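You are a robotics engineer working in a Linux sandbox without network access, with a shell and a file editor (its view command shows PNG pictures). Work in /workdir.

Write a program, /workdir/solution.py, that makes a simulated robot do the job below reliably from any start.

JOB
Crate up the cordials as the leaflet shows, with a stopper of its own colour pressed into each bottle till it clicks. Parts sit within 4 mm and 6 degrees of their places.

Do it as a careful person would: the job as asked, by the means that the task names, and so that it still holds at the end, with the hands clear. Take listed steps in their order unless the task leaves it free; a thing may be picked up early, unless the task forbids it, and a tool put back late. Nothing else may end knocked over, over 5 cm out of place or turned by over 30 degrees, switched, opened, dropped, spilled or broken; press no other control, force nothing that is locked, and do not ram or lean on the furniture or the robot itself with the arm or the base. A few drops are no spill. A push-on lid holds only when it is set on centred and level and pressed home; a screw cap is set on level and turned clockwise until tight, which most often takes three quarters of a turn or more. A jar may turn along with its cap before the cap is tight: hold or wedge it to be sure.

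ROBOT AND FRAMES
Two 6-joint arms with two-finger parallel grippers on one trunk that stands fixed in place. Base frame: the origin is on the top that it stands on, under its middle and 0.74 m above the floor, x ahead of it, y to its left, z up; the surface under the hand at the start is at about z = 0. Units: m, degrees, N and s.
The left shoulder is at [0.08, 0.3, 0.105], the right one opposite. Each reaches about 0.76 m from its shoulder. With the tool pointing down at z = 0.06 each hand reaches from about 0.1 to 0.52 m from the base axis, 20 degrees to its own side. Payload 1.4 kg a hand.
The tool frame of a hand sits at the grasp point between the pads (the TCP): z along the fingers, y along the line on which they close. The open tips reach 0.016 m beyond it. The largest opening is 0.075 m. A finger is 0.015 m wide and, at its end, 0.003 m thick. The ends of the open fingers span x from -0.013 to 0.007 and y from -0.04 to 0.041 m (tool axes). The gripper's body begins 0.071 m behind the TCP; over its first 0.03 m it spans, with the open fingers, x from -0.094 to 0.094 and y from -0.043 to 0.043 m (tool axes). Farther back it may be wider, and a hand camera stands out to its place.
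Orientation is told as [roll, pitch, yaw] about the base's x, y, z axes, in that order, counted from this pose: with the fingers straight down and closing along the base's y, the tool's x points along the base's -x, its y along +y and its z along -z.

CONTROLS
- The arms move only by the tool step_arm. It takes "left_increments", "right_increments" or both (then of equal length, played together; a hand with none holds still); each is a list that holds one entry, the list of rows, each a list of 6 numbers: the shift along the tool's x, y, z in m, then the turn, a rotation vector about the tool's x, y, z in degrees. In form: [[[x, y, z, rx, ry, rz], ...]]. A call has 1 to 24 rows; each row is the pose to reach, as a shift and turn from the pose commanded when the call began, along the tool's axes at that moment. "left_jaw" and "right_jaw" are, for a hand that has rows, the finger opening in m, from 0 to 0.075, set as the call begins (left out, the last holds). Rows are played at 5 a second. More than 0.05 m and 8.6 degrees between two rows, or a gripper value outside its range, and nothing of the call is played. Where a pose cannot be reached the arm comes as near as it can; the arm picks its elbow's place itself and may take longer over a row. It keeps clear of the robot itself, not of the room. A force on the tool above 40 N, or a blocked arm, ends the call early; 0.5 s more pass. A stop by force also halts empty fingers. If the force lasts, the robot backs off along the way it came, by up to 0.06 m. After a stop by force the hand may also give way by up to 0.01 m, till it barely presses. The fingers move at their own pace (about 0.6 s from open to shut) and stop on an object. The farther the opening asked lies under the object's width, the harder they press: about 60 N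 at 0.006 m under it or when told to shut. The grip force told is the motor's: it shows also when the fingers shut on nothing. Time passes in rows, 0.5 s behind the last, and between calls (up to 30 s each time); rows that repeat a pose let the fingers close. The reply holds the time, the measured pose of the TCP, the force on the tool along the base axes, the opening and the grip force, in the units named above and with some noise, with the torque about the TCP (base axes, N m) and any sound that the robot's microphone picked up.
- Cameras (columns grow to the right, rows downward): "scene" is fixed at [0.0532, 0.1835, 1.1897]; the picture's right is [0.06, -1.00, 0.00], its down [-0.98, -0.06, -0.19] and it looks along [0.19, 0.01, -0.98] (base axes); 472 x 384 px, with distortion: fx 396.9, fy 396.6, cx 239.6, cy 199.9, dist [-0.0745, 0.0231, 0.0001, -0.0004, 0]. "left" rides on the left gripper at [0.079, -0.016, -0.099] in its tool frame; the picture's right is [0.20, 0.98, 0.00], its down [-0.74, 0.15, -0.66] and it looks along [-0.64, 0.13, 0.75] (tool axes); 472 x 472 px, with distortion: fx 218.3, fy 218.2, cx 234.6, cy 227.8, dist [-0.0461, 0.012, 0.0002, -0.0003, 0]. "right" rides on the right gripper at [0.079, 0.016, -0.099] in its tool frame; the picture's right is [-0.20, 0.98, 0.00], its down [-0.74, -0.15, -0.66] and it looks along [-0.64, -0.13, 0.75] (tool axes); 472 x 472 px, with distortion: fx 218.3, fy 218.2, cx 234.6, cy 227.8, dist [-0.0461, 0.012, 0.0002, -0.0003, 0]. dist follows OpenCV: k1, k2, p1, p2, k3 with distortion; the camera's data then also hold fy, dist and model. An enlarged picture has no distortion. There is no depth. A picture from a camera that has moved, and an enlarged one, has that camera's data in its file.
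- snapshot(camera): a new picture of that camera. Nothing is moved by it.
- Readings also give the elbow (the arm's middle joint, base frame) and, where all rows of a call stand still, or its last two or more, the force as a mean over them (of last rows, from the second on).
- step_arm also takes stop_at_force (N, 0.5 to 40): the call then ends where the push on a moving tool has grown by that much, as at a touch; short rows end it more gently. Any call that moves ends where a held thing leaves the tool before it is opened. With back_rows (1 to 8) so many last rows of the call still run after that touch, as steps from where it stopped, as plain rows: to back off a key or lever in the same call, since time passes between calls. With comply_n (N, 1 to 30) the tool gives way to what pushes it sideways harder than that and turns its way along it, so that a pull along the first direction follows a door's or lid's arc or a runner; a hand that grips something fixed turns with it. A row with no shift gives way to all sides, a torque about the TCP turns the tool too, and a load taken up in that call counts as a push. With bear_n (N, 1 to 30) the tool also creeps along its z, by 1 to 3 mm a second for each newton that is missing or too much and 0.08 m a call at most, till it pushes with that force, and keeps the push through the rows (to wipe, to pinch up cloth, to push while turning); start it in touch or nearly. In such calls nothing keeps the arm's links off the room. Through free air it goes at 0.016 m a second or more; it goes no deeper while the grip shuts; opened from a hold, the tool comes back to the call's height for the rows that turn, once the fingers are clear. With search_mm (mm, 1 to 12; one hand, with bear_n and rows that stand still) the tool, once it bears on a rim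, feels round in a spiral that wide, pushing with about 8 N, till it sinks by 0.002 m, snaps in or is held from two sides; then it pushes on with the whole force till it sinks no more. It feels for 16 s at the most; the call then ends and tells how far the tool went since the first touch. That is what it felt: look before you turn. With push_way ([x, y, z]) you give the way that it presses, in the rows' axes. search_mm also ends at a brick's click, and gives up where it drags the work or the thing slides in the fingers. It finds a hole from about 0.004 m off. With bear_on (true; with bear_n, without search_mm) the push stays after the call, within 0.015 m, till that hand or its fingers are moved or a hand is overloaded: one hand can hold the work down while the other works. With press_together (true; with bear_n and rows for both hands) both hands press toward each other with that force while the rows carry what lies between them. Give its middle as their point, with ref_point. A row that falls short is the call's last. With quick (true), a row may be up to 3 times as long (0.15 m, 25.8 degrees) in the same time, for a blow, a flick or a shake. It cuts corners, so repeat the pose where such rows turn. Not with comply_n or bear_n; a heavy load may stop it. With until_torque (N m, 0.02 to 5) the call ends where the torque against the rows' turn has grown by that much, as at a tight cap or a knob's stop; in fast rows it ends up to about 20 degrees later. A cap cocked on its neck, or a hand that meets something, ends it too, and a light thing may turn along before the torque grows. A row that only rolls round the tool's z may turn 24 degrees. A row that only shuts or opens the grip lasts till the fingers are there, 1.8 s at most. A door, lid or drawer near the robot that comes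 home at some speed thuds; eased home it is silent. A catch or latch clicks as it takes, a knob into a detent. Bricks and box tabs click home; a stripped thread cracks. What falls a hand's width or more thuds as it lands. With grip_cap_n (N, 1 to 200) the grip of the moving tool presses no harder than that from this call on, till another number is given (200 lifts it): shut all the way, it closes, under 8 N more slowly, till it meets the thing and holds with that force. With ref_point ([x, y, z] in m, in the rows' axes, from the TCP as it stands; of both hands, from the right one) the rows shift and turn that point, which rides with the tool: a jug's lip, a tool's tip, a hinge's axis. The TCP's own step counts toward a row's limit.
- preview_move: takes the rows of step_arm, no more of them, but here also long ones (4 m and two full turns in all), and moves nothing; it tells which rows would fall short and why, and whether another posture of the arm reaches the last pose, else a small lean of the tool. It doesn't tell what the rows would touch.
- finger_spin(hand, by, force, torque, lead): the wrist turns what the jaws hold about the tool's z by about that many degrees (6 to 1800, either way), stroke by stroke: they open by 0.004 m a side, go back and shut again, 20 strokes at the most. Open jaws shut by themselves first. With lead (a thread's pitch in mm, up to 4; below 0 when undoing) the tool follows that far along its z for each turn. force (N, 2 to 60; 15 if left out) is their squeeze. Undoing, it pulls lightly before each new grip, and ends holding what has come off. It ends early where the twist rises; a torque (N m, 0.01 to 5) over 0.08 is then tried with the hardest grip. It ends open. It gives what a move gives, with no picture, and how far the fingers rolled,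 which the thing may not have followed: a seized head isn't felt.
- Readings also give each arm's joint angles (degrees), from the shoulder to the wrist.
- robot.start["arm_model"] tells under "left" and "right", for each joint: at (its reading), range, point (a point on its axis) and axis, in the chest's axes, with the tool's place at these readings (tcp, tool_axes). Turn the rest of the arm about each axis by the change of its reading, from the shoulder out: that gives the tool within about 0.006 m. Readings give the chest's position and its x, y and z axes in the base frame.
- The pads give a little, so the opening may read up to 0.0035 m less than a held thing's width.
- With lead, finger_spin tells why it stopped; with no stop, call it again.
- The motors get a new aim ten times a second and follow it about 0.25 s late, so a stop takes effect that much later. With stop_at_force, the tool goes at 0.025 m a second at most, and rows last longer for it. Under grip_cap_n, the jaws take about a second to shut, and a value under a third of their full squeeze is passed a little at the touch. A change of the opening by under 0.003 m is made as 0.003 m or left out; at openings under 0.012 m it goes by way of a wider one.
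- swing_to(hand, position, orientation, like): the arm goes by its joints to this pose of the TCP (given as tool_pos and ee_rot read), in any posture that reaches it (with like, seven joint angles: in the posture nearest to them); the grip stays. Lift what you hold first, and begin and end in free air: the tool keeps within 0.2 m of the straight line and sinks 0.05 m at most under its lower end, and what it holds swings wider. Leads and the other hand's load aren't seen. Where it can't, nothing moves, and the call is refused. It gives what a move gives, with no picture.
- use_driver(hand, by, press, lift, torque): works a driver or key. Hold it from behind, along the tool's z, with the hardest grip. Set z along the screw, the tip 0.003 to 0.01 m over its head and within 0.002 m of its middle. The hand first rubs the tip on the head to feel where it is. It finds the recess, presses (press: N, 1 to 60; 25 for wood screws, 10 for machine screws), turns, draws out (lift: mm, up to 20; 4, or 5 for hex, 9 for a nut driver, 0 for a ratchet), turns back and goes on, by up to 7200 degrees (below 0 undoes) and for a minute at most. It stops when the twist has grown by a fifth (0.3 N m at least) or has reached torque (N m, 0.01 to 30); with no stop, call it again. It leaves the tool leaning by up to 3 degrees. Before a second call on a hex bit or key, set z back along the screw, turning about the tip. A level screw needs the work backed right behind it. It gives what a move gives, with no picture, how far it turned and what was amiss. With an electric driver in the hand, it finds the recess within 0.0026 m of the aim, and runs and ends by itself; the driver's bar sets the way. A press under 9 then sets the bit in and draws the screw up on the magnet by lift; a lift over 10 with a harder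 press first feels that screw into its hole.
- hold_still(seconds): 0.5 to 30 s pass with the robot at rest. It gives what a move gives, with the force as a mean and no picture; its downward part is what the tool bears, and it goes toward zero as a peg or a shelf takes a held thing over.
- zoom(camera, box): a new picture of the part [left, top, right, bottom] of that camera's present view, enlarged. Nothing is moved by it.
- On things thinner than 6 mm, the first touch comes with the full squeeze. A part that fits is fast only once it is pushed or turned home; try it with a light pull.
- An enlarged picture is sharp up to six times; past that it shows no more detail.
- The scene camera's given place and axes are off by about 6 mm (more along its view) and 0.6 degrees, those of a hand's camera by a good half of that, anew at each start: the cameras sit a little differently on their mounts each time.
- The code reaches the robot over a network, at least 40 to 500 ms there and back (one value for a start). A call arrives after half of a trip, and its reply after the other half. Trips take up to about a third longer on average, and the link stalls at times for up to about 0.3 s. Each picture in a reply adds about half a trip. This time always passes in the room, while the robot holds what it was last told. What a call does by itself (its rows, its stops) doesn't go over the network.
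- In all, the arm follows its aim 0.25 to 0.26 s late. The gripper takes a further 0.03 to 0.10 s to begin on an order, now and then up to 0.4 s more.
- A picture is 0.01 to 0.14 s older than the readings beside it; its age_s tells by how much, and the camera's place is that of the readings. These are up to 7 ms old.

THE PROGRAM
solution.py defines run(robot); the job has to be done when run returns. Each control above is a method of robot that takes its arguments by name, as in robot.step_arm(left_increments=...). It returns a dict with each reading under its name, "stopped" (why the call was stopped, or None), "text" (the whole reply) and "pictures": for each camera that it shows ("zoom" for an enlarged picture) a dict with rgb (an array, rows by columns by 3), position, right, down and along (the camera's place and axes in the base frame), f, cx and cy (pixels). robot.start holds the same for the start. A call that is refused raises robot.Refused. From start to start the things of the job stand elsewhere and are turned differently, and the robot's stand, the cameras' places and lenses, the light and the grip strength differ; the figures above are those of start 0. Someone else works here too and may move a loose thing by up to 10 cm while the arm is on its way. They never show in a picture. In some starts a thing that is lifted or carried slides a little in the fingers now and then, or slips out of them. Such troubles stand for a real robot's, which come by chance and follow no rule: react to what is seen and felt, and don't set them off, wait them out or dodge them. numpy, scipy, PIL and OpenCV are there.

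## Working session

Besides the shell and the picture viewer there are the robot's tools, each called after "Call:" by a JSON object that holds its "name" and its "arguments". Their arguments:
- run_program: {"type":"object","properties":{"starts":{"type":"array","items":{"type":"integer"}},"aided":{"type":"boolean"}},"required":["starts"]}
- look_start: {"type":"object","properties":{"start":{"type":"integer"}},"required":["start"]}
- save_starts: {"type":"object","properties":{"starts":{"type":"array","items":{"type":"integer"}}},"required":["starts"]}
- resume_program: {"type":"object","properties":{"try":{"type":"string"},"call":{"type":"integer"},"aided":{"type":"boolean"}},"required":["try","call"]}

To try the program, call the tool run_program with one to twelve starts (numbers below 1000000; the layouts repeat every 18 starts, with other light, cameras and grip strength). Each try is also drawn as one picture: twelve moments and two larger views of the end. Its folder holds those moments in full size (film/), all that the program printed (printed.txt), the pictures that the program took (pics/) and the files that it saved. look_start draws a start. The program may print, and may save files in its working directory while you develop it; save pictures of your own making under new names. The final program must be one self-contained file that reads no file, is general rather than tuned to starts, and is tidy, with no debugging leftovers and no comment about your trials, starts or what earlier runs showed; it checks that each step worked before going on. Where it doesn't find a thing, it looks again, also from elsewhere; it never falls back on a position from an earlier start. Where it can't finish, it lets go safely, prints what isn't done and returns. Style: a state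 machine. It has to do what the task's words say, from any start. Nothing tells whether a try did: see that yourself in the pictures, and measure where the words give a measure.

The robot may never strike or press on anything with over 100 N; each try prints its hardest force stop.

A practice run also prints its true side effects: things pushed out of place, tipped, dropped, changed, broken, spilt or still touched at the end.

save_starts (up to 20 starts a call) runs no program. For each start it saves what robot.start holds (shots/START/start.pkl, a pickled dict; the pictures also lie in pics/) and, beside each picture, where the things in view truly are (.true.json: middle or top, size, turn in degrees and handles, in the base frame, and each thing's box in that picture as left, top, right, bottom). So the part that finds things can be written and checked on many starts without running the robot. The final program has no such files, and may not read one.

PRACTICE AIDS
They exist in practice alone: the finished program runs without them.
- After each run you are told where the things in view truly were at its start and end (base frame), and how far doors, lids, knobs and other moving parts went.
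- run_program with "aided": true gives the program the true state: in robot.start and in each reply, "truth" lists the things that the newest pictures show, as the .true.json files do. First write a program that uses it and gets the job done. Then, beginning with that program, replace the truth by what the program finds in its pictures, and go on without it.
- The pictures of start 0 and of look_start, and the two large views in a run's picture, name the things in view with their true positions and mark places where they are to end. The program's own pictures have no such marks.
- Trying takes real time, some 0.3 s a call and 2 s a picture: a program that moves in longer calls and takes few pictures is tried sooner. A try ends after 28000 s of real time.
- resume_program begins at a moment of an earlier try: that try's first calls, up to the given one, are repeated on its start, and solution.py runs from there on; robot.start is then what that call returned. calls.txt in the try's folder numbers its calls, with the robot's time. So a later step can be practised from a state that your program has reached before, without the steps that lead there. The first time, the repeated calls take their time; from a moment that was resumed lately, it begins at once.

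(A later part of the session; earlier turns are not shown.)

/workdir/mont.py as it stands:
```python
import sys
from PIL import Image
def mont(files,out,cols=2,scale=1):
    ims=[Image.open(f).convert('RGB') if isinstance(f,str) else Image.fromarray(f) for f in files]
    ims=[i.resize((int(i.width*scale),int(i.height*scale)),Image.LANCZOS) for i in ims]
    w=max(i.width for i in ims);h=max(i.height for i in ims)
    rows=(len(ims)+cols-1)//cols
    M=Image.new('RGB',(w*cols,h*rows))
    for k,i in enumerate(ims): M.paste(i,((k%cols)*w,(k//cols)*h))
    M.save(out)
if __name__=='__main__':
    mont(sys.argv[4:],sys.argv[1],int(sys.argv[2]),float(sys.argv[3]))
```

```bash
cd /workdir; cat src/belief.py src/plan.py
```

```text
from shapes import *

# ---------------------------------------------------------------- what is believed
# One Kalman filter holds the errors of the arms and cameras and the poses of all things.


class Belief:
    """The joint covariance of all estimates."""
    SIZE = 210

    def __init__(self):
        self.covariance, self.estimates = np.zeros((self.SIZE, self.SIZE)), []

    def values(self):
        return [e.value for e in self.estimates]

    def shift(self, values, change):
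        """Sets every estimate to its entry in values plus its part of the change."""
        for e, value in zip(self.estimates, values):
            e.value = value + change[e.rows] if value.ndim == 1 else value @ twist(change[e.rows])

    def save(self):
        return self.values(), self.covariance.copy()

    def restore(self, saved):
        self.covariance = saved[1].copy()
        self.shift(saved[0], np.zeros(self.SIZE))


class Estimate:
    """Six numbers of the filter: a vector, or a pose whose error is counted in its own frame."""

    def __init__(self, belief, value, sigmas):
        self.belief, self.rows = belief, slice(6 * len(belief.estimates), 6 * len(belief.estimates) + 6)
        belief.estimates.append(self)
        self.reset(value, sigmas)

    def fade(self, kept):
        self.belief.covariance[self.rows] *= kept
        self.belief.covariance[:, self.rows] *= kept

    def loosen(self, sigmas, frame=np.eye(4)):
        A = adjoint(frame) * sigmas
        self.belief.covariance[self.rows, self.rows] += A @ A.T

    def reset(self, value, sigmas, frame=np.eye(4)):
        self.value = np.array(value, float)
        self.fade(0)
        self.loosen(sigmas, frame)

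    def mounted(self, T=np.eye(4), jacobian=None):
        """This pose on top of another, and how it moves (in the base frame) with the filter's errors."""
        T = T @ self.value
        jacobian = np.zeros((6, Belief.SIZE)) if jacobian is None else jacobian.copy()
        jacobian[:, self.rows] += adjoint(T)
        return T, jacobian


class Thing:
    """A thing of the job. Its pose is counted from what bears it: the table (None), another thing or an arm."""

    def __init__(self, belief, kind, shape, flavour=None):
        self.kind, self.shape, self.flavour = kind, shape, flavour
        self.name = f"{flavour} {kind}" if flavour else kind
        self.place, self.bearer = Estimate(belief, np.eye(4), 0), None
        self.found, self.seated, self.failed_ways = False, False, []

    @property
    def known(self):
        return self.found and (self.bearer is None or self.bearer.known)

    @property
    def root(self):
        return self.bearer.root if isinstance(self.bearer, Thing) else self

    def rides_on(self, other):
        return self is other or isinstance(self.bearer, Thing) and self.bearer.rides_on(other)

    def frame(self):
        return self.place.mounted(*self.bearer.frame()) if self.bearer else self.place.mounted()

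    @property
    def pose(self):
        return self.bearer.pose @ self.place.value if self.bearer else self.place.value

    @property
    def middle(self):
        return apply(self.pose, UP * self.shape.height / 2)

    def gap(self, balls):
        return (self.shape.distance(apply(inv(self.pose), balls[:, :3])) - balls[:, 3]).min()

    def put(self, T, sigmas, bearer=None, about=None):
        """Takes a new pose; the sigmas are counted in the frame `about`, else level, where the thing rests."""
        about = pose(apply(T, UP * self.shape.height / 2 * (T[2, 2] < 0.9))) if about is None else about
        self.place.reset(inv(bearer.pose) @ T if bearer else T, sigmas, inv(T) @ about)
        self.bearer, self.found = bearer, True

    def seat(self, height):
        """From now on the thing is taken to stand upright at this height on what bears it."""
        x, y, _ = apply(self.place.value, UP * self.shape.height / 2)
        self.put(self.bearer.pose @ flat_pose(x, y, yaw_of(self.place.value), height), 0, self.bearer)
        self.seated = True
        self.loosen(0.7)

    def loosen(self, scale):
        """Allows for a shift that was not seen: a slide in the fingers, play in its place, a push over the table."""
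        frame = self.pose
        if isinstance(self.bearer, Arm):
            frame, sigmas = self.bearer.pose, spread([0.004, 0.0003, 0.004], np.radians([0.7, 6, 0.7]))
        elif self.seated:
            sigmas = spread([0.0015, 0.0015, 0], np.radians([0, 0, 1]))
        elif self.bearer:
            sigmas = spread([0.0015, 0.0015, 0.003], np.radians([2, 2, 1]))
        elif frame[2, 2] > 0.9:
            sigmas = spread([0.008, 0.008, 0], np.radians([0, 0, 4]))
        else:
            frame, sigmas = pose(self.middle), spread([0.008, 0.008, 0.0005], np.radians([3, 3, 15]))
        self.place.loosen(sigmas * scale, inv(self.pose) @ frame)


class Arm:
    """Where an arm truly is, given what its motors read.

    The errors are the place of its foot, the zeros of its joints, their flex under load and their play, a small
    wobble that changes with the posture, and the mount of its camera.
    """
    FLEX = np.radians([0, 0.03, 0.19, 0.25, 0.9, 0])
    PLAY = np.radians([0.13, 0.02, 0.01, 0.02, 0.05, 0.08])
    WOBBLE = spread(0.0004, 0.08 * DEG)
    known = True

    def __init__(self, belief, hand, start):
        self.hand, self.nominal_foot = hand, flat_pose(0.06, 0.3 * SIDE[hand])
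        tool = pose(start[hand + "_tool_pos"], from_rpy(start[hand + "_ee_rot"]))
        self.nominal_mount = inv(tool) @ camera_pose(start["pictures"][hand])
        self.foot = Estimate(belief, self.nominal_foot, np.array([0.006, 0.006, 0.003, 0.012, 0.012, 0.002]))
        self.zero = Estimate(belief, np.zeros(6), np.radians([1.5, 1.5, 2, 2.5, 3, 2.5]))
        self.flex = Estimate(belief, self.FLEX, self.FLEX * 0.5)
        self.play = Estimate(belief, self.PLAY, self.PLAY * 0.4)
        self.wobble = Estimate(belief, np.eye(4), self.WOBBLE)
        self.mount = Estimate(belief, self.nominal_mount, spread(0.0035, 0.35 * DEG))
        self.reading, self.trail = inverse(self.nominal_foot, tool), np.zeros(6)
        self.jaw, self.load, self.push = start[hand + "_grip_width"], None, 0.0

    def take_reading(self, q):
        change = q - self.reading
        self.trail = np.clip(self.trail + change / self.PLAY, -1, 1)
        kept = np.exp(-np.abs(change).max() / 0.3)
        self.wobble.value = twist(untwist(self.wobble.value) * kept)
        self.wobble.fade(kept)
        self.wobble.loosen(self.WOBBLE * np.sqrt(1 - kept ** 2))
        self.reading = q

    def load_torques(self, frames):
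        """Torques from the weight of what is held, and from pushing it straight down on to something."""
        if self.load is None:
            return np.zeros(6)
        middle = apply(frames[6] @ self.load.place.value, UP * self.load.shape.height * 0.4)
        pads = apply(frames[6], (PAD_MIDDLE, 0, 0.009 * (self.load.kind == "stopper")))
        weight = joint_torques(frames, middle, -9.81 * self.load.shape.mass * UP)
        return weight + joint_torques(frames, pads, self.push * UP)

    def torques(self, q):
        frames = link_frames(self.nominal_foot, q + self.zero.value)
        return weight_torques(frames) + self.load_torques(frames)

    def bent(self, q):
        """The true joint angles at a reading."""
        return q + self.zero.value + self.flex.value * self.torques(q) - self.play.value * self.trail

    def unbent(self, joints):
        """The reading at which the true joint angles are these."""
        q = joints - self.zero.value
        return q + joints - self.bent(q)

    @property
    def joints(self):
        return self.bent(self.reading)

    @property
    def pose(self):
        return forward(self.foot.value, self.joints) @ self.wobble.value

    def frame(self):
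        foot, jacobian = self.foot.mounted()
        frames = link_frames(foot, self.joints)
        twists = joint_twists(frames)
        jacobian[:, self.zero.rows] = twists
        jacobian[:, self.flex.rows] = twists * self.torques(self.reading)
        jacobian[:, self.play.rows] = -twists * self.trail
        return self.wobble.mounted(frames[6], jacobian)

    def balls(self):
        frames = link_frames(self.foot.value, self.joints)
        frames[6] = frames[6] @ self.wobble.value
        return arm_balls(frames, hand_balls(self.hand, self.jaw))

    def camera(self):
        return self.mount.mounted(*self.frame())


def camera_pose(picture):
    return pose(picture["position"], orthonormal(np.array([picture[k] for k in ("right", "down", "along")]).T))
from look import *

# ---------------------------------------------------------------- choosing how to move a thing

HOVER = 0.035
NO_WAY = 30  # the price that stands for a move that can't be made


class Hold:
    """A way to hold a thing: a point of it, which lies so far down the pads, and the lean of the tool against it."""

    def __init__(self, point, depth, lean, width, gap, price=0.0, heading=0, roll=0):
        self.point, self.width, self.opening = np.array(point, float), width, min(width + 2 * gap, OPEN)
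        self.tool = tool_pose(point, heading * DEG, lean * DEG) @ turn(0, roll * DEG) @ pose((-PAD_MIDDLE, 0, -depth))
        self.price, self.presses = price + (min(abs(lean), 60) / 45) ** 2, abs(lean) < 56


def holds_for(thing):
    """The holds of a thing, and the turns about its own z that leave it the same."""
    shape, leans = thing.shape, (-40, -25, -12, 0, 10, 20, 28, 36, 44, 52, 60)
    if isinstance(shape, Crate):
        walls = [((0, s * 0.061, 0.074), 0.008, 0) for s in (-1, 1)]
        walls += [((s * 0.0915, y, 0.074), 0.01, 90) for s in (-1, 1) for y in (-0.028, 0.028)]
        return [Hold(point, -0.002, lean, width, 0.01, 0, heading + flip)
                for point, width, heading in walls for flip in (0, 180) for lean in leans], np.zeros(1)
    if isinstance(shape, Divider):
        places = (0, -0.058, 0.058) if shape.half > 0.07 else (-0.022, 0.022, -0.034, 0.034)
        return [Hold((x, 0, shape.height - down), 0, lean, 0.004, 0.009, 12 * abs(x))
                for x in places for down in (0.006, 0.02) for lean in leans], np.array([0, np.pi])
    if isinstance(shape, Bottle):
        holds = [Hold((0, 0, 0.153), 0, lean, 0.028, 0.014) for lean in leans + (70, 80)]
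        holds += [Hold((0, 0, 0.085), 0.002, lean, 0.052, 0.012, 1) for lean in (-75, 55, 64, 73, 90, 105, 120)]
    else:
        holds = [Hold((0, 0, 0.0145), FINGER_END - 0.007, 0, 0.029, 0.007, 4, roll=roll) for roll in (-90, 90)]
        for lean in leans + (-55, -70, -90, -110, -122, -135, -155, 70, 80, 90, 102, 115, 128, 140, 155, 180):
            beyond = 0.007 * abs(np.cos(lean * DEG)) + 0.01 * abs(np.sin(lean * DEG))
            height = shape.plug + 0.0005 + beyond if abs(lean) <= 60 else 0.022 if abs(lean) < 120 else 0.026 - beyond
            holds.append(Hold((0, 0, height), FINGER_END - 0.007, lean, 0.03, 0.011))
    return holds, np.arange(36) * np.pi / 18


class Spot:
    """A pose for a thing, counted from what bears it there. On its way down the thing meets guides at the entries."""

    def __init__(self, local, bearer=None, entries=(0.014,), price=0.0):
        self.local, self.bearer, self.entries, self.price = local, bearer, entries, price
        self.rise = entries[0] + 0.006

    @property
    def pose(self):
        return self.bearer.pose @ self.local if self.bearer else self.local

    @property
    def in_neck(self):
        return self.bearer is not None and self.bearer.kind == "bottle"


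def spot_of(thing):
    """The spot where a thing is now."""
    in_crate = thing.bearer is not None and thing.bearer.kind == "crate"
    return Spot(thing.place.value, thing.bearer, (Divider.height if in_crate else 0.015,))


class Leg:
    """One arm takes a thing from one spot to another. At each, the hold is turned about the thing's z."""
    MOST_FAILURES = 3

    def __init__(self, thing, way, source, target, turns, price):
        self.thing, (self.arm, self.hold), self.source, self.target = thing, way, source, target
        self.taking, self.setting, self.price = *turn(2, turns), price
        self.slant, self.planned, self.failures = np.eye(4), source.pose, 0

    @property
    def retreats(self):
        """Whether the leg has failed so often that the thing is only to be set down somewhere."""
        return self.failures >= self.MOST_FAILURES

    @property
    def slide(self):
        """How far the held thing has moved between the pads."""
        return norm(apply(self.hold.tool @ self.thing.place.value, self.hold.point) - self.hold.point)

    @property
    def finishes(self):
        """A stopper that is held at a steep lean is only set in. It is pressed in a second leg."""
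        return not self.target.in_neck or self.hold.presses or self.source.in_neck


def price_of(leg):
    return leg.price if leg else NO_WAY


class Planner:
    """Finds the cheapest chain of legs that brings a thing to its goal, by way of free spots on the table."""
    LEG_PRICE = 3.0

    def __init__(self, rig, thing, to_come=()):
        self.rig, self.thing = rig, thing
        self.holds, self.spins = holds_for(thing)
        self.others = [other for other in rig.known() if not other.rides_on(thing)]
        self.spaces = {arm: Space(arm, self.others, rig.fixed_balls(arm), rig.FAR_X) for arm in rig.arms.values()}
        for space in self.spaces.values():
            space.obstacles += to_come

    @cached_property
    def ways(self):
        return [(arm, hold) for arm in self.spaces for hold in self.holds if self.fits(arm, hold)]

    def fits(self, arm, hold):
        """Whether the palm keeps off the held thing, and the whole hand off what rides on that."""
        balls = moved_balls(self.thing.pose @ hold.tool, hand_balls(arm.hand, hold.opening))
        palm = balls[:len(PALM_BALLS) + len(CAMERA_BALLS)]
        return all(part.gap(palm if part is self.thing else balls) > 0.003
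                   for part in self.rig.known() if part.rides_on(self.thing))

    def own_price(self, arm, hold):
        """A way of holding costs more for each failure with one like it."""
        return hold.price + 1.5 * sum(arm is tried and np.abs(hold.tool - like.tool).max() < 0.22
                                      for tried, like in self.thing.failed_ways)

    def prices(self, arm, hold, spot):
        """The price of having the tool at a spot, for each turn of the hold about the thing."""
        space, tools = self.spaces[arm], spot.pose @ turn(2, self.spins) @ hold.tool
        again = self.LEG_PRICE * (1 + (self.thing.bearer is spot.bearer)) * (spot.in_neck and not hold.presses)
        Q = space.solve(lifted(tools[:, None], np.array([0, 0.3, 1]) * max(spot.rise, HOVER)))
        prices, ok = np.full(len(tools), np.inf), ~np.isnan(Q).any((1, 2))
        if ok.any():
            Q = Q[ok]
            room = space.clearance(Q.reshape(-1, 6), hand_balls(arm.hand, hold.opening)).reshape(-1, 3).min(1)
            strain = np.maximum(1 - space.slack(Q).min(1) / (12 * DEG), 0) ** 2
            awkward = 0.5 * Q[:, 0, 4] ** 2 + 0.1 * Q[:, 0, 5] ** 2
            prices[ok] = np.where(room > 0.001, 4 * np.maximum(1 - room / 0.014, 0) ** 2 + 4 * strain + awkward, np.inf)
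        return prices + again

    def table(self, spot):
        """Prices for each way of holding (rows) and each turn (columns)."""
        return np.array([self.prices(*way, spot) for way in self.ways])

    def room(self, T):
        """How near the thing would come to any other at this pose."""
        balls = moved_balls(T, self.thing.shape.balls)
        return min(other.gap(balls) for other in self.others)

    def free_spots(self, count, halts):
        """Spots on the table with room about them."""
        rng, spots = self.rig.rng, []
        sides = np.clip([other.middle[1] for other in self.others] + [-0.38, 0.38], -0.5, 0.5)
        holders = [other for other in self.others if other.kind in ("crate", "rack")]
        for _ in range(40 * count if halts else 0):
            T = flat_pose(rng.uniform(0.14, 0.52), rng.uniform(sides.min(), sides.max()), rng.uniform(-np.pi, np.pi))
            T = T @ halts[len(spots) % len(halts)]
            room = self.room(T)
            if room > 0.025 and all(norm((holder.pose - T)[:2, 3]) >= 0.1 for holder in holders):
                spots.append(Spot(T, price=self.LEG_PRICE + 2 * max(1 - room / 0.07, 0)))
            if len(spots) == count:
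                break
        return spots

    def first_leg(self, goal):
        """The first leg of the cheapest chain, or None. Its price is that of the whole chain."""
        source, spots, tables = spot_of(self.thing), [goal], [self.table(goal)]
        if np.isinf(tables[0]).all():
            return None
        start, own = self.table(source), np.array([self.own_price(*way) for way in self.ways])
        halts = self.thing.shape.halts(source.pose[2, 2])
        for batch in range(5):
            least = np.array([table.min(1) for table in tables])
            onward = np.r_[0, np.full(len(spots) - 1, np.inf)]
            for _ in range(3):
                by_way = (least + onward[:, None]).min(0) + own
                onward[1:] = (least + by_way).min(1)[1:] + [spot.price for spot in spots[1:]]
            totals = start.min(1) + own + least + onward[:, None]
            if totals.min() < 5 + 3 * batch or not halts or np.isinf(start).all():
                break
            more = self.free_spots(12, halts)
            spots, tables = spots + more, tables + [self.table(spot) for spot in more]
        if np.isinf(totals.min()):
            return None
        k, way = np.unravel_index(totals.argmin(), totals.shape)
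        turns = self.spins[[start[way].argmin(), tables[k][way].argmin()]]
        return Leg(self.thing, self.ways[way], source, spots[k], turns, totals.min())

    def redirect(self, leg, spots):
        """Aims a leg at the cheapest of these spots, for the thing as it truly lies in the fingers.

        Where it must, the thing comes down a little aslant. Returns whether there is a way.
        """
        hold, tool, angles, prices = copy(leg.hold), inv(self.thing.place.value), (0, 2, -2, 4, -4), []
        slants = [pose(R=rot(tool[:3, 1] * angle * DEG)) for angle in angles]
        for angle, slant in zip(angles, slants):
            hold.tool = slant @ tool
            prices.append([self.prices(leg.arm, hold, spot) + spot.price + 1.5 * abs(angle) for spot in spots])
        if np.isinf(prices).all():
            return False
        i, k, spin = np.unravel_index(np.argmin(prices), np.shape(prices))
        leg.target, leg.setting, leg.slant = spots[k], turn(2, self.spins[spin]), slants[i]
        return True
```

```bash
cd /workdir; cat src/vision.py; cat tmp/ck.py; cat tmp/ed1.py | head -20
```

```text
from belief import *

# ---------------------------------------------------------------- fitting the belief to a picture


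class View:
    """A picture, with the function that gives its camera's pose."""

    def __init__(self, picture, camera):
        self.rgb, self.camera = picture["rgb"], camera
        self.focal = np.array([picture["f"], picture.get("fy", picture["f"])])
        self.centre = np.array([picture["cx"], picture["cy"]])
        self.bulge = picture["dist"][:2] if picture.get("dist") is not None else (0, 0)
        self.size = np.array(self.rgb.shape[1::-1])

    @cached_property
    def log(self):
        return np.log(self.rgb.astype(np.float32) + 20)

    @cached_property
    def black(self):
        """Where the picture shows the robot's own black parts, or is too dark to show anything."""
        red, green, blue = np.moveaxis(cv2.blur(self.rgb, (3, 3)), -1, 0)
        grey, dark = (green < 75) & (green > 0.75 * red) & (blue > 0.9 * red), (red < 12) & (blue < 12)
        return cv2.erode(np.uint8(grey | dark), np.ones((5, 5)))

    def clear(self, Y, border=0):
        """Which points in the camera's frame are in the picture, and not in its black parts."""
        uv = self.project(Y)
        u, v = np.clip(uv + 0.5, 0, self.size - 1).astype(int).T
        return (Y[:, 2] > 0.025) & self.shows(uv, border) & (self.rgb is None or self.black[v, u] == 0)

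    def project(self, Y):
        """Pixels of points in the camera's frame."""
        xy = Y[..., :2] / np.maximum(Y[..., 2:], 1e-3)
        r2 = np.minimum((xy ** 2).sum(-1, keepdims=True), 3)
        return xy * (1 + self.bulge[0] * r2 + self.bulge[1] * r2 * r2) * self.focal + self.centre

    def pixels(self, X):
        return self.project(apply(inv(self.camera()[0]), X))

    def rays(self, uv):
        """Directions in the base frame through these pixels."""
        xy = bent = (uv - self.centre) / self.focal
        for _ in range(4):
            r2 = (xy ** 2).sum(-1, keepdims=True)
            xy = bent / (1 + self.bulge[0] * r2 + self.bulge[1] * r2 * r2)
        return np.c_[xy, np.ones(len(xy))] @ self.camera()[0][:3, :3].T

    def shows(self, uv, border=0):
        return ((uv >= border) & (uv <= self.size - 1 - border)).all(-1)


def behind_balls(eye, X, balls):
    """Which points are hidden from the eye by any of the balls (x, y, z, radius)."""
    centres, radii = balls[:, :3] - eye, balls[:, 3]
    apart = norm(centres) > radii + 0.005
    centres, radii = centres[apart], radii[apart]
    depth = norm(X - eye)
    along = np.clip(unit(X - eye) @ centres.T, 0, depth[:, None])
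    gaps = (centres ** 2).sum(1) - 2 * along * (unit(X - eye) @ centres.T) + along ** 2
    return (gaps < radii ** 2).any(1)


def hidden(eye, X, things, balls, owner=None):
    covered = behind_balls(eye, X, balls)
    rays = unit(X - eye)
    for thing in things:
        to_middle = thing.middle - eye
        near = ~covered & (to_middle @ to_middle - (rays @ to_middle) ** 2 < (thing.shape.radius + 0.005) ** 2)
        if near.any():
            back = inv(thing.pose)
            margin = -0.0007 if thing is owner else 0.001
            covered[near] = thing.shape.hides(apply(back, eye), apply(back, X[near]), margin)
    return covered


class Outline:
    """The samples of one thing's edges that a view should show."""
    SPACING = 8

    def __init__(self, view, thing, things, balls):
        self.view, self.thing = view, thing
        C, T = view.camera()[0], thing.pose
        self.scale = view.focal[0] / max(norm(thing.middle - C[:3, 3]), 0.05)
        edges = thing.shape.edges(apply(inv(T), C[:3, 3]), self.SPACING / self.scale)
        self.samples = np.concatenate(edges + [np.zeros((0, 12))])
        self.edge = np.repeat(np.arange(len(edges)), [len(e) for e in edges])
        X = apply(T, self.samples[:, :3])
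        seen = view.clear(apply(inv(C), X), 5)
        if seen.any():
            seen[seen] = ~hidden(C[:3, 3], X[seen], things, balls, thing)
        self.samples, self.edge = self.samples[seen], self.edge[seen]

    def linearise(self, C, camera_jacobian):
        """Finds pixels and normals, and how they shift with the thing's own small motion against the camera."""
        T, jacobian = self.thing.frame()
        self.from_errors = adjoint(inv(T)) @ (jacobian - camera_jacobian)
        M, X = inv(C) @ T, self.samples[:, :3]
        Y = apply(M, X)
        self.uv = self.view.project(Y)
        G = (self.view.project(Y[:, None] + 1e-5 * M[:3, :3].T) - self.uv[:, None]) / 1e-5
        tangent = unit(np.einsum("nji,nj->ni", G, self.samples[:, 3:6]))
        self.normal = np.c_[-tangent[:, 1], tangent[:, 0]]
        g = np.einsum("nji,ni->nj", G, self.normal)
        flip = np.where((g * self.samples[:, 6:9]).sum(1) < 0, -1, 1)[:, None]
        self.normal, g = self.normal * flip, g * flip
        self.slopes, self.ray = np.c_[g, np.cross(X, g)], np.r_[X.mean(0) - inv(M)[:3, 3], 0, 0, 0]

    def strengths(self, reach):
        """How well the picture shows each sample's edge at every half pixel along its normal."""
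        offsets, beside = np.arange(-reach - 5, reach + 5.1, 0.5), np.array([-2.5, -0.8, 0.8, 2.5])
        tangent = self.normal[:, ::-1] * [1, -1]
        uv = self.uv[:, None, None] + offsets[:, None, None] * self.normal[:, None, None]
        uv = (uv + beside[:, None] * tangent[:, None, None]).astype(np.float32).reshape(len(self.uv), -1, 2)
        colour = cv2.remap(self.view.log, uv, None, cv2.INTER_LINEAR, borderMode=cv2.BORDER_REPLICATE)
        colour = colour.reshape(len(uv), len(offsets), len(beside), 3).mean(2)
        fine = 2 * ndimage.gaussian_filter1d(colour, 1.6, axis=1, order=1)
        sharp = fine - 2 * ndimage.gaussian_filter1d(colour.mean(2, keepdims=True), 6, axis=1, order=1)
        change = self.samples[:, None, 9:]
        signed = np.minimum((fine * change).sum(-1), (sharp * change).sum(-1))
        unsigned = 0.7 * norm(sharp) * ((fine * sharp).sum(-1) > 0)
        return np.where(change.any(-1), np.maximum(signed, 0), unsigned)[:, 10:-10]

    def match(self, window):
        """Finds the edge near each sample: its offset in pixels and how far it can be trusted."""
        strength, window = self.strengths(5), window * (1 + 0.00025 * min(self.scale, 5000))
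        offsets = np.arange(-4.5, 4.6, 0.5)
        before, at, after = strength[:, :-2], strength[:, 1:-1], strength[:, 2:]
        merit = np.sqrt(at) * np.exp(-0.5 * (offsets / window) ** 2) * ((at > before) & (at >= after))
        pick = np.arange(len(at)), merit.argmax(1)
        a, b, c = before[pick], at[pick] * (merit[pick] > 0), after[pick]
        self.offset = offsets[pick[1]] + np.clip(0.25 * (a - c) / np.minimum(a - 2 * b + c, -1e-9), -0.25, 0.25)
        self.trust = b * b / (b * b + 0.02 ** 2) / (1 + (self.offset / window) ** 2) ** 2

    def information(self):
        """Normal equations of the matches.

        The samples of one edge share a bias, so they count for less; so does what the size tells of the distance.
        """
        shared = 0.25 ** 2 + (0.00012 * self.scale) ** 2
        weight = self.trust / (0.35 ** 2 + shared * np.bincount(self.edge, self.trust)[self.edge])
        H, g = self.slopes.T @ (self.slopes * weight[:, None]), self.slopes.T @ (weight * self.offset)
        doubt = self.ray * self.thing.shape.size_doubt
        discount = np.eye(6) - np.outer(H @ doubt, doubt) / (1 + doubt @ H @ doubt)
        return discount @ H, discount @ g

    @property
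    def support(self):
        return self.trust.mean() if len(self.edge) else 0.0


def stacked(outlines, view):
    C, jacobian = view.camera()
    for outline in outlines:
        outline.linearise(C, jacobian)
    return np.concatenate([outline.from_errors for outline in outlines])


def coarse_change(belief, view, outlines, rng):
    """Searches the likely errors for those that bring the most samples on to edges."""
    A = stacked(outlines, view)
    variances, axes = np.linalg.eigh(A @ belief.covariance @ A.T)
    sigmas = np.sqrt(np.maximum(variances, 1e-14))
    shifts = np.concatenate([o.slopes @ (axes * sigmas)[6 * k:6 * k + 6] for k, o in enumerate(outlines)])
    effects, ways = np.linalg.eigh(shifts.T @ shifts / len(shifts))
    ways = ways[:, effects > 0.4 ** 2][:, -9:]
    if not ways.size:
        return np.zeros(Belief.SIZE)
    shifts = shifts @ ways
    extent, count = np.sqrt((shifts ** 2).sum(1).mean()), ways.shape[1]
    reach = int(np.clip(3.5 * extent, 6, 70))
    strength = np.concatenate([o.strengths(reach) for o in outlines])
    strength = strength / (strength + 0.05)
    rows = np.arange(len(shifts)) * strength.shape[1]
    tries = np.r_[np.zeros((1, count)), rng.normal(size=(min(2500, int(300 * extent) + 200), count)) * 1.2]
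    for blur in [b for b in (8, 5.6, 4, 2.8, 2, 1.4, 1, 0.7) if b < max(extent * 0.6, 1.1)]:
        soft = ndimage.gaussian_filter1d(strength, 2 * blur, axis=1, mode="constant").ravel()
        places = np.clip(((tries @ shifts.T + reach) * 2 + 0.5).astype(int), 0, strength.shape[1] - 1)
        best = tries[np.argsort(0.001 * (tries ** 2).sum(1) - soft[places + rows].mean(1))[:40]]
        scatter = np.linalg.cholesky(np.linalg.inv(2 * np.eye(count) + 4 * shifts.T @ shifts / len(rows) / blur ** 2))
        tries = np.r_[best, best[(40 * rng.random(500) ** 2).astype(int)] + rng.normal(size=(500, count)) @ scatter.T]
    return belief.covariance @ A.T @ (axes / sigmas) @ ways @ best[0]


def fit_view(belief, view, wanted, things, balls, rng, search=True):
    """Corrects the belief so that the wanted things match the view. Returns their outlines, with their support."""
    def outlines_now():
        covering = balls()
        return [o for o in (Outline(view, t, things, covering) for t in wanted) if len(o.edge) >= 6]

    before, change = belief.values(), np.zeros(Belief.SIZE)
    outlines = outlines_now()
    if outlines and search:
        change = coarse_change(belief, view, outlines, rng)
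        belief.shift(before, change)
        outlines = outlines_now()
    used, gain = outlines, None
    for window in (2, 1.5, 1.2, 1) if outlines else ():
        stacked(outlines, view)
        for outline in outlines:
            outline.match(window)
        used = [o for o in outlines if o.support > (0.25 if window < 1.3 else 0.1)]
        if not used:
            break
        A = np.concatenate([o.from_errors for o in used])
        H, g = np.zeros((len(A), len(A))), np.zeros(len(A))
        for k, outline in enumerate(used):
            H[6 * k:6 * k + 6, 6 * k:6 * k + 6], g[6 * k:6 * k + 6] = outline.information()
        PA = belief.covariance @ A.T
        gain = np.linalg.solve((np.eye(len(A)) + H @ A @ PA).T, PA.T).T
        change = gain @ (g + H @ A @ change)
        belief.shift(before, change)
    if used:
        covariance = belief.covariance - gain @ H @ PA.T
        belief.covariance = (covariance + covariance.T) / 2
    else:
        belief.shift(before, np.zeros(Belief.SIZE))
    return outlines
import sys,os,io,zlib,glob; sys.path.insert(0,'/workdir')
from dev import *
import job as J
from job import *
np.set_printoptions(precision=3,suppress=True,linewidth=190)
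class _U(pickle.Unpickler):
    def persistent_load(s,n): return getattr(J,n)
def load(run,n):
    fs=sorted(glob.glob('/workdir/runs/%s/ck/*.pkl'%run)); fn=[f for f in fs if int(f[-8:-4])<=n][-1]
    name,b=pickle.load(open(fn,"rb")); j=_U(io.BytesIO(zlib.decompress(b))).load()
    for t in j.rig.things: t.__dict__.setdefault("seated",False); t.__dict__.setdefault("failed_ways",[])
    if j.leg: j.leg.__dict__.setdefault("slant",np.eye(4))
    j.survey.__dict__.setdefault("losses",[])
    return j
class Stop(Exception): pass
DOUBT=Stopper.size_doubt
def replay_to(run,ck_run,n,call,base=0):
    """Replays from a checkpoint till the look that ends at this call. Returns the job, and the views of that look."""
    j=load(ck_run,n); R=Replay(run); R.k=n-base; j.rig.robot=R; f=Lookout.close_views; out=[]
    def g(s,*a):
        v=f(s,*a)
        if R.k+base>=call: out.append(v); raise Stop
        return v
    Lookout.close_views=g
    name=pickle.load(open('/workdir/runs/%s/ck/%04d.pkl'%(ck_run,n),'rb'))[0]; state=getattr(j,name)
    try:
        while True: state=state()
    except Stop: pass
    finally: Lookout.close_views=f
    return j,out[0]
import re
def sub(fn,a,b,n=1):
    s=open(fn).read(); assert s.count(a)>=1,(fn,a); assert n==0 or s.count(a)==n,(fn,a,s.count(a)); open(fn,'w').write(s.replace(a,b))
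if __name__=='__main__':
    sub('src/shapes.py','0.074, 0.01, 0.123','0.074, 0.008, 0.123')
    sub('src/shapes.py','pitch, row, mass = 0.059, 0.0295, 0.3','pitch, row, mass = 0.059, 0.0295, 0.0')
    sub('src/shapes.py','mass, body, neck, lip = 0.25, 0.026, 0.013, 0.0142','mass = 0.38')
    sub('src/shapes.py','mass, plug, head = 0.008, 0.015, 0.015','mass, plug = 0.008, 0.015')
    f='src/belief.py'
    sub(f,'''else value @ twist(change[e.rows])

''','''else value @ twist(change[e.rows])

    def save(self):
        return self.values(), self.covariance.copy()

    def restore(self, saved):
        self.covariance = saved[1].copy()
        self.shift(saved[0], np.zeros(self.SIZE))
```

```bash
cd /workdir; cat tmp/t60.py; ./py tmp/t60.py 2>&1 | tail -60; cat tmp/m2.py
```

```text
from ck import *
import ck
rows={}
for d in sorted(glob.glob('runs/02[1259]_start*')+glob.glob('runs/019_start*')):
    s=int(d.split('start')[1]); fs=sorted(glob.glob(d+'/ck/*.pkl'))
    for f in fs[1:4]:
        name,b=pickle.load(open(f,'rb'))
        if name=='choose': break
    try: j=ck._U(io.BytesIO(zlib.decompress(b))).load()
    except Exception as e: continue
    L,_,R,B=j.survey.furniture
    f=lambda t,m:'(%4.0f %4.0f %4.0f)'%(*(t.middle[:2]*1e3),(yaw_of(t.pose)/DEG+m/2)%m-m/2) if t.found else '--'
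    rows.setdefault(s%18,[]).append('%d L%s B%s'%(s,f(L,360),f(B,180)))
for k in sorted(rows): print(k,' | '.join(rows[k]))
0 36 L( 662  545    3) B( 241  204  -90) | 72 L( 648  535    3) B( 226  194  -90) | 90 L( 667  540    3) B( 248  198  -90)
1 37 L( 622  461    8) B( 242  103  -90) | 55 L( 614  469    8) B-- | 73 L( 605  460    8) B-- | 91 L( 627  446    8) B--
2 56 L( 634  309    1) B( 248    6  -89) | 74 L( 630  318    2) B( 248    9  -89) | 92 L( 639  312    2) B( 255    7  -89)
3 57 L( 632  296    0) B( 270  -33  -87) | 75 L( 631  272   -1) B( 263  -49  -88) | 93 L( 638  269   -1) B( 270  -51  -88)
4 58 L( 660  132    5) B( 248 -101   89) | 76 L( 650  125    5) B( 242 -109   89) | 94 L( 655  140    6) B( 248  -99  -90)
5 41 L( 638  436    5) B( 214  124   89) | 59 L( 652  431    4) B( 226  120   89) | 77 L( 646  432    5) B( 222  119   90) | 95 L( 656  439    4) B( 230  128   89)
6 78 L( 646  528    0) B( 251  204  -90) | 96 L( 642  532   -0) B( 246  212   90)
7 43 L( 614  533    8) B( 227  209   88) | 61 L( 642  547    8) B( 260  218   89) | 79 L( 632  533    7) B( 245  210   88) | 97 L( 630  554    9) B( 250  224   89)
8 44 L( 369  341   48) B( 309 -190  -46) | 62 L-- B( 310 -186  -46) | 80 L( 364  340   48) B( 303 -191  -46) | 98 L-- B( 315 -180  -45)
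9 45 L( 641  532    1) B( 243  200  -90) | 81 L( 644  534    1) B( 246  203   90) | 99 L-- B( 256  188   90)
10 64 L( 653  299    3) B( 241    1  -89) | 82 L( 658  298    2) B( 244    3  -90) | 100 L( 657  306    3) B( 246    5  -89)
11 83 L( 648  373    1) B( 235  108  -90) | 101 L( 682  229    1) B( 257  -14   90)
12 66 L( 634   80    8) B( 252 -201   89) | 84 L( 634  104   10) B( 259 -187  -89) | 102 L( 634   97   10) B( 259 -195  -89)
13 49 L-- B( 237 -102   90) | 67 L( 633  203    1) B( 230 -113   89) | 85 L( 643  216   -0) B( 237 -102   90) | 103 L-- B( 246 -137   89)
14 50 L( 640  335   -5) B( 245   13  -88) | 68 L( 642  353   -4) B( 253   22  -86) | 86 L( 639  338   -5) B( 245   13  -87) | 104 L( 645  341   -6) B( 241   29  -89)
15 69 L( 602  170   -2) B( 185 -103  -90) | 87 L( 607  182   -3) B( 190  -92  -90) | 105 L( 609  188   -1) B( 195  -92  -89)
16 52 L( 630   45    3) B( 234 -211  -90) | 88 L( 631   56    3) B( 235 -199   90) | 106 L( 646   69    4) B( 255 -194  -89)
17 53 L( 619  155    6) B( 244  -96   90) | 71 L( 620  143    5) B( 243 -106   89) | 89 L( 622  144    5) B( 244 -102   89) | 107 L( 628  134    5) B( 250 -112   89)
import sys,cv2,numpy as np,glob
ims=[]
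for s in sys.argv[2:]:
    f=sorted(glob.glob(f'shots/{s}/pics/*scene.png'))[0]
    im=cv2.imread(f); im=cv2.resize(im,(354,288),interpolation=cv2.INTER_AREA); cv2.putText(im,s,(5,15),0,0.5,(0,255,0),2); ims.append(im)
n=int(sys.argv[1])
while len(ims)%n: ims.append(np.zeros_like(ims[0]))
cv2.imwrite('tmp/a.png',np.vstack([np.hstack(ims[i:i+n]) for i in range(0,len(ims),n)]))
```

```bash
cd /workdir; grep -n "class Leaflet" -A32 src/shapes.py; grep -n "class Block" -A16 src/shapes.py;  grep -n "class Rack" -A26 src/shapes.py; cat build.py; ls shots | head -3; ls shots/8
```

```text
183:class Leaflet(Shape):
184-    """A board that faces along -x and leans back on a prop."""
185-    half, height, radius, front, ridge, back = 0.2103, 0.2663, 0.27, -0.0972, 0.0507, 0.0965
186-
187-    def __init__(self):
188-        self.solids = [Solid([(x, y, z) for x, z in ((self.front, 0), (self.ridge, self.height), (self.back, 0))
189-                              for y in (-self.half, self.half)])]
190-
191-    def marks(self, step):
192-        """Its front edge, and spots of paper on its face: these have no tangent."""
193-        spots = [(self.front + (self.ridge - self.front) * z / self.height, y, z, *np.zeros(9))
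194-                 for z in (0.01, 0.12, 0.24) for y in steps(0.015 - self.half, self.half - 0.015, 0.04)]
195-        return [self.edges(None, step)[0], np.array(spots)]
196-
197-    def edges(self, eye, step):
198-        P = np.array([(self.front, -self.half, 0.0007), (self.front, self.half, 0.0007),
199-                      (self.ridge, self.half, self.height), (self.ridge, -self.half, self.height)])
200-        return [line_edge(a, b, step, P.mean(0) - (a + b) / 2, WHITER) for a, b in zip(P, np.roll(P, -1, 0))]
201-
202-
203-class Turned(Shape):
204-    """A body of revolution. The profile runs from the bottom up: radius, height, and the paint of the face above."""
205-
206-    def __init__(self, profile, hulls, hue):
207-        self.profile, self.paints = np.array([p[:2] for p in profile]), [p[2] for p in profile]
208-        self.hue, self.height = hue, self.profile[:, 1].max()
209-        self.radius = np.hypot(self.height / 2, self.profile[:, 0].max())
210-        around = np.arange(14) * np.pi / 7
211-        self.solids = [Solid(np.concatenate([circle(r, z, around) for r, z in hull])) for hull in hulls]
212-        rise = np.diff(self.profile, axis=0)
213-        self.normals = unit(np.c_[rise[:, 1], -rise[:, 0]])
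214-        self.patches = np.concatenate([self.band_patches(k) for k, paint in enumerate(self.paints)
215-                                       if paint in ("colour", "white")])
169:class Block(Shape):
170-    """The bar with holes that lies on the table. It is only kept clear of."""
171-    half, height, radius, pitch, hole = (0.145, 0.02), 0.018, 0.147, 0.048, 0.0098
172-
173-    def __init__(self):
174-        L, W = self.half
175-        self.solids = [box((-L, L), (-W, W), (0, self.height))]
176-
177-    def marks(self, step):
178-        hole = ring_edge(self.hole, self.height, np.arange(8) * np.pi / 4, (1, 0), LIGHTER)
179-        holes = [hole + np.eye(12)[0] * self.pitch * k for k in np.arange(6) - 2.5]
180-        return frame_edges(*self.half, self.height, step, 1) + holes
181-
182-
183-class Leaflet(Shape):
184-    """A board that faces along -x and leans back on a prop."""
185-    half, height, radius, front, ridge, back = 0.2103, 0.2663, 0.27, -0.0972, 0.0507, 0.0965
120:class Rack(Shape):
121-    """The stand that the dividers come in."""
122-    half, floor, height, radius, pitch = (0.095, 0.066), 0.012, 0.026, 0.117, 0.05
123-
124-    def __init__(self):
125-        L, W = self.half
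126-        self.solids = [box((-L, L), (-W, W), (0, self.floor))]
127-        self.solids += [box((-L, L), k * self.pitch + s * np.array([0.0028, 0.0088]), (self.floor, self.height))
128-                        for k in (-1, 0, 1) for s in (-1, 1)]
129-
130-    def marks(self, step):
131-        return frame_edges(*self.half, self.floor, step, 0)
132-
133-
134-class Divider(Shape):
135-    height, half_thickness, half_slot, slot_end, mass = 0.086, 0.002, 0.0026, 0.0415, 0.04
136-
137-    def __init__(self, length, slots, slots_up):
138-        self.half, self.radius = length / 2, np.hypot(length, self.height) / 2
139-        h, H, s, end = self.half, self.height, self.half_slot, self.slot_end
140-        self.solids = [box((-h, h), (-self.half_thickness, self.half_thickness), (0, H))]
141-        slotted = [(h, H)]
142-        for x in sorted(slots, reverse=True):
143-            slotted += [(x + s + 0.003, H), (x + s, H - 0.004), (x + s, end),
144-                        (x - s, end), (x - s, H - 0.004), (x - s - 0.003, H)]
145-        outline = np.array(slotted + [(-h, H), (-h, 0), (h, 0)])
146-        self.outline = outline if slots_up else (outline * [1, -1] + [0, H])[::-1]
import sys,re
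mods=sys.argv[1].split(',') if len(sys.argv)>1 and sys.argv[1] else None
order='geom kin shapes belief vision space rig survey look plan job'.split()
files=[f'src/{m}.py' for m in (mods or order)]+sys.argv[2:]
out=''
for f in files:
    s=open(f).read()
    s=re.sub(r'^from (%s) import \*\n+'%'|'.join(order),'',s,flags=re.M)
    out+=('\n\n' if out else '')+s.strip('\n')+'\n'
open('solution.py','w').write(out); print(len(out.splitlines()),'lines')
0
1
10
pics
start.pkl
```

```bash
cd /workdir; ./py tmp/m2.py 4 8 1 16 15 0 12 3 13; ls runs | grep -E "start(8|26|44|62|80|98)$"
```

```text
008_start8
016_start26
017_start26
019_start44
021_start62
022_start80
029_start98
```

View /workdir/tmp/a.png

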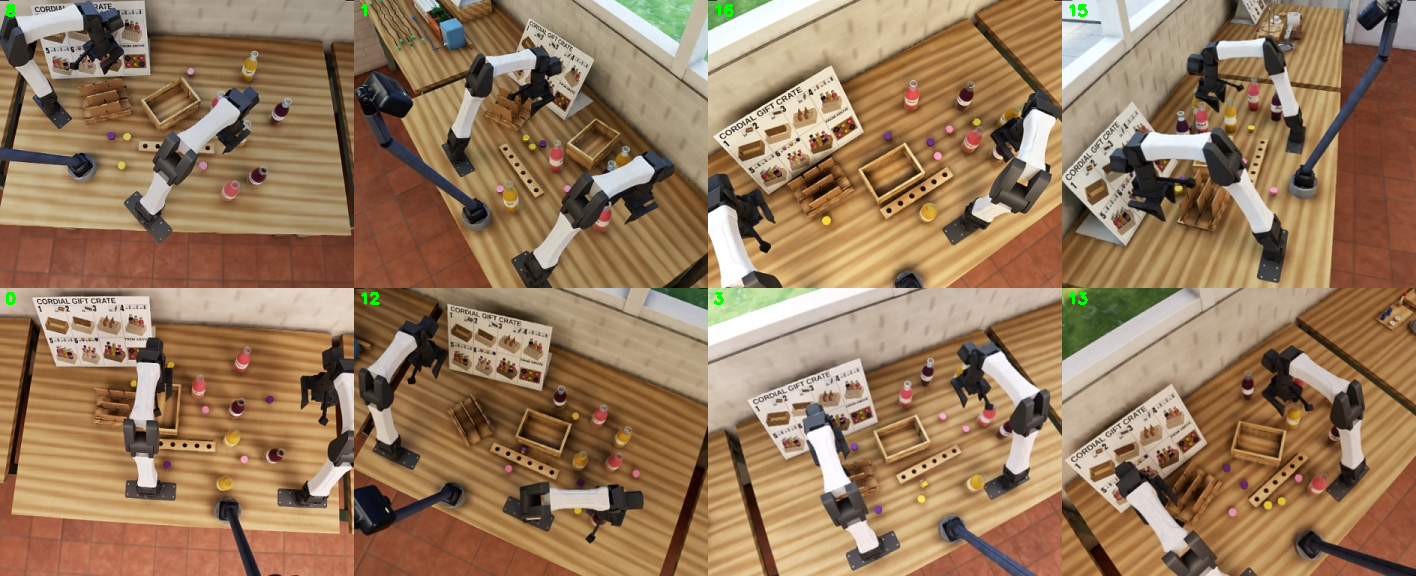

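```bash
cd /workdir; grep -n "class Replay" -A32 dev.py; ls -d runs/025_* runs/029_* | tr '\n' ' '; ./lg 029_start101 0 60 | cut -c1-170 | head -70
```

```text
88:class Replay:
89-    class Refused(Exception): pass
90-    def __init__(s,run,strict=True):
91-        s.dir=sorted(glob.glob(f'/workdir/runs/{run}'))[-1]; s.log=pickle.load(open(s.dir+'/rec.pkl','rb')); s.start=s.log[0][2]; s.k=0; s.strict=strict
92-        import os
93-        fs=sorted((f for f in glob.glob(s.dir+'/pics/*.png') if not os.path.basename(f).startswith('000_')),key=lambda f:int(os.path.basename(f).split('_')[0]))
94-        ks=[k for k,l in enumerate(s.log) if k and not isinstance(l[2],str) and l[2]['pictures']]; s.files=dict(zip(ks,fs[max(len(fs)-len(ks),0):]))
95-    def reply(s,k):
96-        n,kw,r=s.log[k]
97-        if k==0: return r
98-        if isinstance(r,str): raise s.Refused(r)
99-        r=dict(r); r['pictures']={c:dict(p,rgb=np.ascontiguousarray(cv2.imread(s.files[k])[...,::-1])) for c,p in r['pictures'].items()}
100-        return r
101-    def __getattr__(s,name):
102-        def f(**kw):
103-            s.k+=1
104-            if s.k>=len(s.log): raise SystemExit('end of log')
105-            if s.log[s.k][0]!=name or kw.get('camera')!=s.log[s.k][1].get('camera'): raise SystemExit(f'diverged at {s.k}: {name} vs {s.log[s.k][0]}')
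106-            return s.reply(s.k)
107-        return f
runs/025_start84 runs/025_start85 runs/025_start86 runs/025_start87 runs/025_start88 runs/025_start89 runs/025_start90 runs/025_start91 runs/025_start92 runs/025_start93 runs/025_start94 runs/025_start95 runs/029_start100 runs/029_start101 runs/029_start102 runs/029_start103 runs/029_start104 runs/029_start105 runs/029_start106 runs/029_start107 runs/029_start96 runs/029_start97 runs/029_start98 runs/029_start99  0 PREPARE
 4 SEARCH
 12 fit scene 
 12 FOUND leaflet scene [668.6 313.6 133.2] 
 12 FOUND crate scene [395.4 65.6 37. ] err[ -2.6 -45.4 -0. ] tilt 0.1/0
 12 FOUND rack scene [386.2 321.5 13.1] 
 12 FOUND block scene [240.7 71.2 9. ] 
 12 FOUND rhubarb bottle scene [ 156.5 -111.2 82.6] err[ -4.5 -45.2 -0.4] tilt 0.0/0
 12 FOUND plum bottle scene [ 546.3 -124. 82.5] err[ 9.3 -47. -0.5] tilt 0.0/0
 12 FOUND apple bottle scene [ 338.4 -173.1 82.5] err[ 3.4 -73.1 -0.5] tilt 0.0/0
 12 FOUND rhubarb bottle scene [ 417.1 -425.2 82.5] err[ 17.1 -130.2 -0.5] tilt 0.0/0
 12 FOUND apple bottle scene [ 590.5 -392.2 82.5] err[ 23.5 -123.2 -0.5] tilt 0.0/0
 12 FOUND plum bottle scene [ 299.7 -240.6 82.5] err[-15.3 -42.6 -0.5] tilt 0.0/0
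 15 fit left 0.32 0.11 0.16 0.61 0.21 0.25 0.28 0.14 0.05
 15 NEG plum bottle left seen 1.00 match -0.90 n39 s0.21 err[ 23.1 -130.5 -0.5] tilt 0.0/0
 15 NEG apple bottle left seen 1.00 match -1.00 n36 s0.25 err[ 22.8 -127.6 -0.5] tilt 0.0/0
 15 NEG apple bottle left seen 0.56 match -0.36 n23 s0.28 err[ 18.4 -131.4 -0.5] tilt 0.0/0
 15 NEG rhubarb bottle left seen 0.99 match -1.00 n34 s0.14 err[ 26.8 -177.5 -0.5] tilt 0.0/0
 15 NEG rhubarb bottle left seen 1.00 match -0.93 n45 s0.05 err[ 13.8 -132.2 -0.4] tilt 0.0/0
 17 fit left 0.24 0.16 0.47 0.47 0.12 0.22 0.05 0.05 0.30 0.10 0.13
 17 NEG crate left seen 0.00 match 0.00 n72 s0.24 err[ 31.9 -125.4 -0.2] tilt 0.1/0
 17 NEG plum bottle left seen 0.99 match -0.48 n40 s0.22 err[-15.3 -42.6 -0.5] tilt 0.0/0
 17 NEG plum bottle left seen 1.00 match -0.58 n33 s0.05 err[ 39.2 -121.3 -0.5] tilt 0.0/0
 17 NEG apple bottle left seen 0.56 match -0.46 n27 s0.05 err[ 41. -119.5 -0.5] tilt 0.0/0
 17 NEG apple bottle left seen 1.00 match -0.80 n26 s0.30 err[ 34.5 -123.2 -0.5] tilt 0.0/0
 17 NEG rhubarb bottle left seen 1.00 match -1.00 n23 s0.10 err[ 45.4 -169.9 -0.5] tilt 0.0/0
 17 NEG rhubarb bottle left seen 1.00 match -1.00 n43 s0.13 err[ 29.6 -125.6 -0.4] tilt 0.0/0
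 19 fit left 0.10 0.28 0.52 0.13 0.25 0.26 0.02 0.04
 19 NEG crate left seen 0.00 match 0.00 n58 s0.10 err[ 19.2 -126.2 -0.2] tilt 0.1/0
 19 NEG plum bottle left seen 1.00 match -1.00 n38 s0.13 err[ 24.8 -123.4 -0.5] tilt 0.0/0
 19 NEG apple bottle left seen 1.00 match -1.00 n37 s0.25 err[ 24.9 -121.8 -0.5] tilt 0.0/0
 19 NEG apple bottle left seen 1.00 match -0.56 n43 s0.26 err[ 19.9 -123. -0.5] tilt 0.0/0
 19 NEG rhubarb bottle left seen 0.82 match -1.00 n17 s0.02 err[ 28.5 -170.5 -0.5] tilt 0.0/0
 19 NEG rhubarb bottle left seen 0.47 match -0.43 n32 s0.04 err[ 15.4 -123.9 -0.4] tilt 0.0/0
 21 fit left 0.29 0.15 0.17 0.39 0.18 0.04 0.16 0.19 0.16 0.20
 21 NEG crate left seen 0.00 match 0.00 n78 s0.29 err[ 28.6 -135. -0.2] tilt 0.1/0
 21 NEG rack left seen 0.00 match 0.00 n0 s0.00 
 21 NEG plum bottle left seen 1.00 match -0.01 n34 s0.18 err[-15.3 -42.6 -0.5] tilt 0.0/0
 21 NEG plum bottle left seen 1.00 match -0.85 n32 s0.04 err[ 35.3 -131.1 -0.5] tilt 0.0/0
 21 NEG apple bottle left seen 1.00 match -0.22 n33 s0.16 err[ 36.7 -129.9 -0.5] tilt 0.0/0
 21 NEG apple bottle left seen 1.00 match -0.35 n22 s0.19 err[ 30.5 -132.5 -0.5] tilt 0.0/0
 21 NEG rhubarb bottle left seen 0.75 match -0.26 n21 s0.16 err[ 40.8 -179.9 -0.5] tilt 0.0/0
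 21 NEG rhubarb bottle left seen 1.00 match -0.25 n37 s0.20 err[ 25.7 -134.4 -0.4] tilt 0.0/0
 23 fit left 0.24 0.20 0.34 0.29 0.20 0.23 0.13 0.17 0.20 0.20 0.08
 23 NEG crate left seen 0.00 match 0.00 n64 s0.24 err[ 23.2 -124.2 -0.2] tilt 0.1/0
 23 NEG rack left seen 0.00 match 0.00 n0 s0.00 
 23 NEG plum bottle left seen 0.97 match -1.00 n32 s0.13 err[ 29.5 -121.1 -0.5] tilt 0.0/0
 23 NEG apple bottle left seen 1.00 match -0.11 n33 s0.17 err[ 30.3 -119.5 -0.5] tilt 0.0/0
 23 NEG apple bottle left seen 1.00 match -0.66 n37 s0.20 err[ 24.7 -121.7 -0.5] tilt 0.0/0
 23 NEG rhubarb bottle left seen 0.53 match -0.55 n29 s0.20 err[ 34.2 -168.9 -0.5] tilt 0.0/0
 23 NEG rhubarb bottle left seen 1.00 match -0.40 n42 s0.08 err[ 20. -123. -0.4] tilt 0.0/0
 25 fit left 0.12 0.09 0.33 0.18 0.25 0.12 0.28 0.14
 25 NEG crate left seen 0.00 match 0.00 n62 s0.12 err[ 18.5 -127.6 -0.2] tilt 0.1/0
 25 NEG plum bottle left seen 1.00 match -0.76 n40 s0.18 err[ 24.1 -124.7 -0.5] tilt 0.0/0
 25 NEG apple bottle left seen 0.98 match -0.67 n36 s0.25 err[ 24.2 -123.3 -0.5] tilt 0.0/0
 25 NEG apple bottle left seen 1.00 match -0.34 n30 s0.12 err[ 19.2 -124.7 -0.5] tilt 0.0/0
 25 NEG rhubarb bottle left seen 1.00 match -0.24 n32 s0.28 err[ 27.9 -172.1 -0.5] tilt 0.0/0
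 25 NEG rhubarb bottle left seen 0.95 match -0.30 n33 s0.14 err[ 14.6 -125.4 -0.4] tilt 0.0/0
 27 fit left 0.24 0.26 0.27 0.37 0.32 0.14 0.08 0.16 0.44 0.24
 27 NEG crate left seen 0.00 match 0.00 n69 s0.24 err[ 22.6 -134.7 -0.2] tilt 0.1/0
 27 NEG plum bottle left seen 0.75 match -0.27 n25 s0.32 err[ 10.6 -52. -0.5] tilt 0.0/0
 27 NEG plum bottle left seen 1.00 match 0.10 n33 s0.14 err[ 28.5 -131.2 -0.5] tilt 0.0/0
 27 NEG rhubarb bottle left seen 1.00 match -0.85 n34 s0.24 err[ 19.1 -133.3 -0.4] tilt 0.0/0
 29 fit right 0.14 0.12 0.33 0.07 0.08 0.27 0.01
 29 NEG crate right seen 0.00 match 0.00 n89 s0.14 err[ 5.7 -128.3 -0.2] tilt 0.1/0
 29 NEG plum bottle right seen 0.49 match -0.96 n9 s0.07 err[ 9.4 -127. -0.5] tilt 0.0/0
 29 NEG apple bottle right seen 0.81 match -1.00 n18 s0.08 err[ 7.5 -125.9 -0.5] tilt 0.0/0
 29 NEG rhubarb bottle right seen 0.86 match -0.54 n20 s0.01 err[ -0. -123.4 -0.4] tilt 0.0/0
 32 fit right 0.22 0.26 0.25 0.39 0.34 0.10 0.15 0.13 0.15
 32 NEG crate right seen 0.00 match 0.00 n72 s0.22 err[ 22.6 -124.5 -0.2] tilt 0.1/0
```

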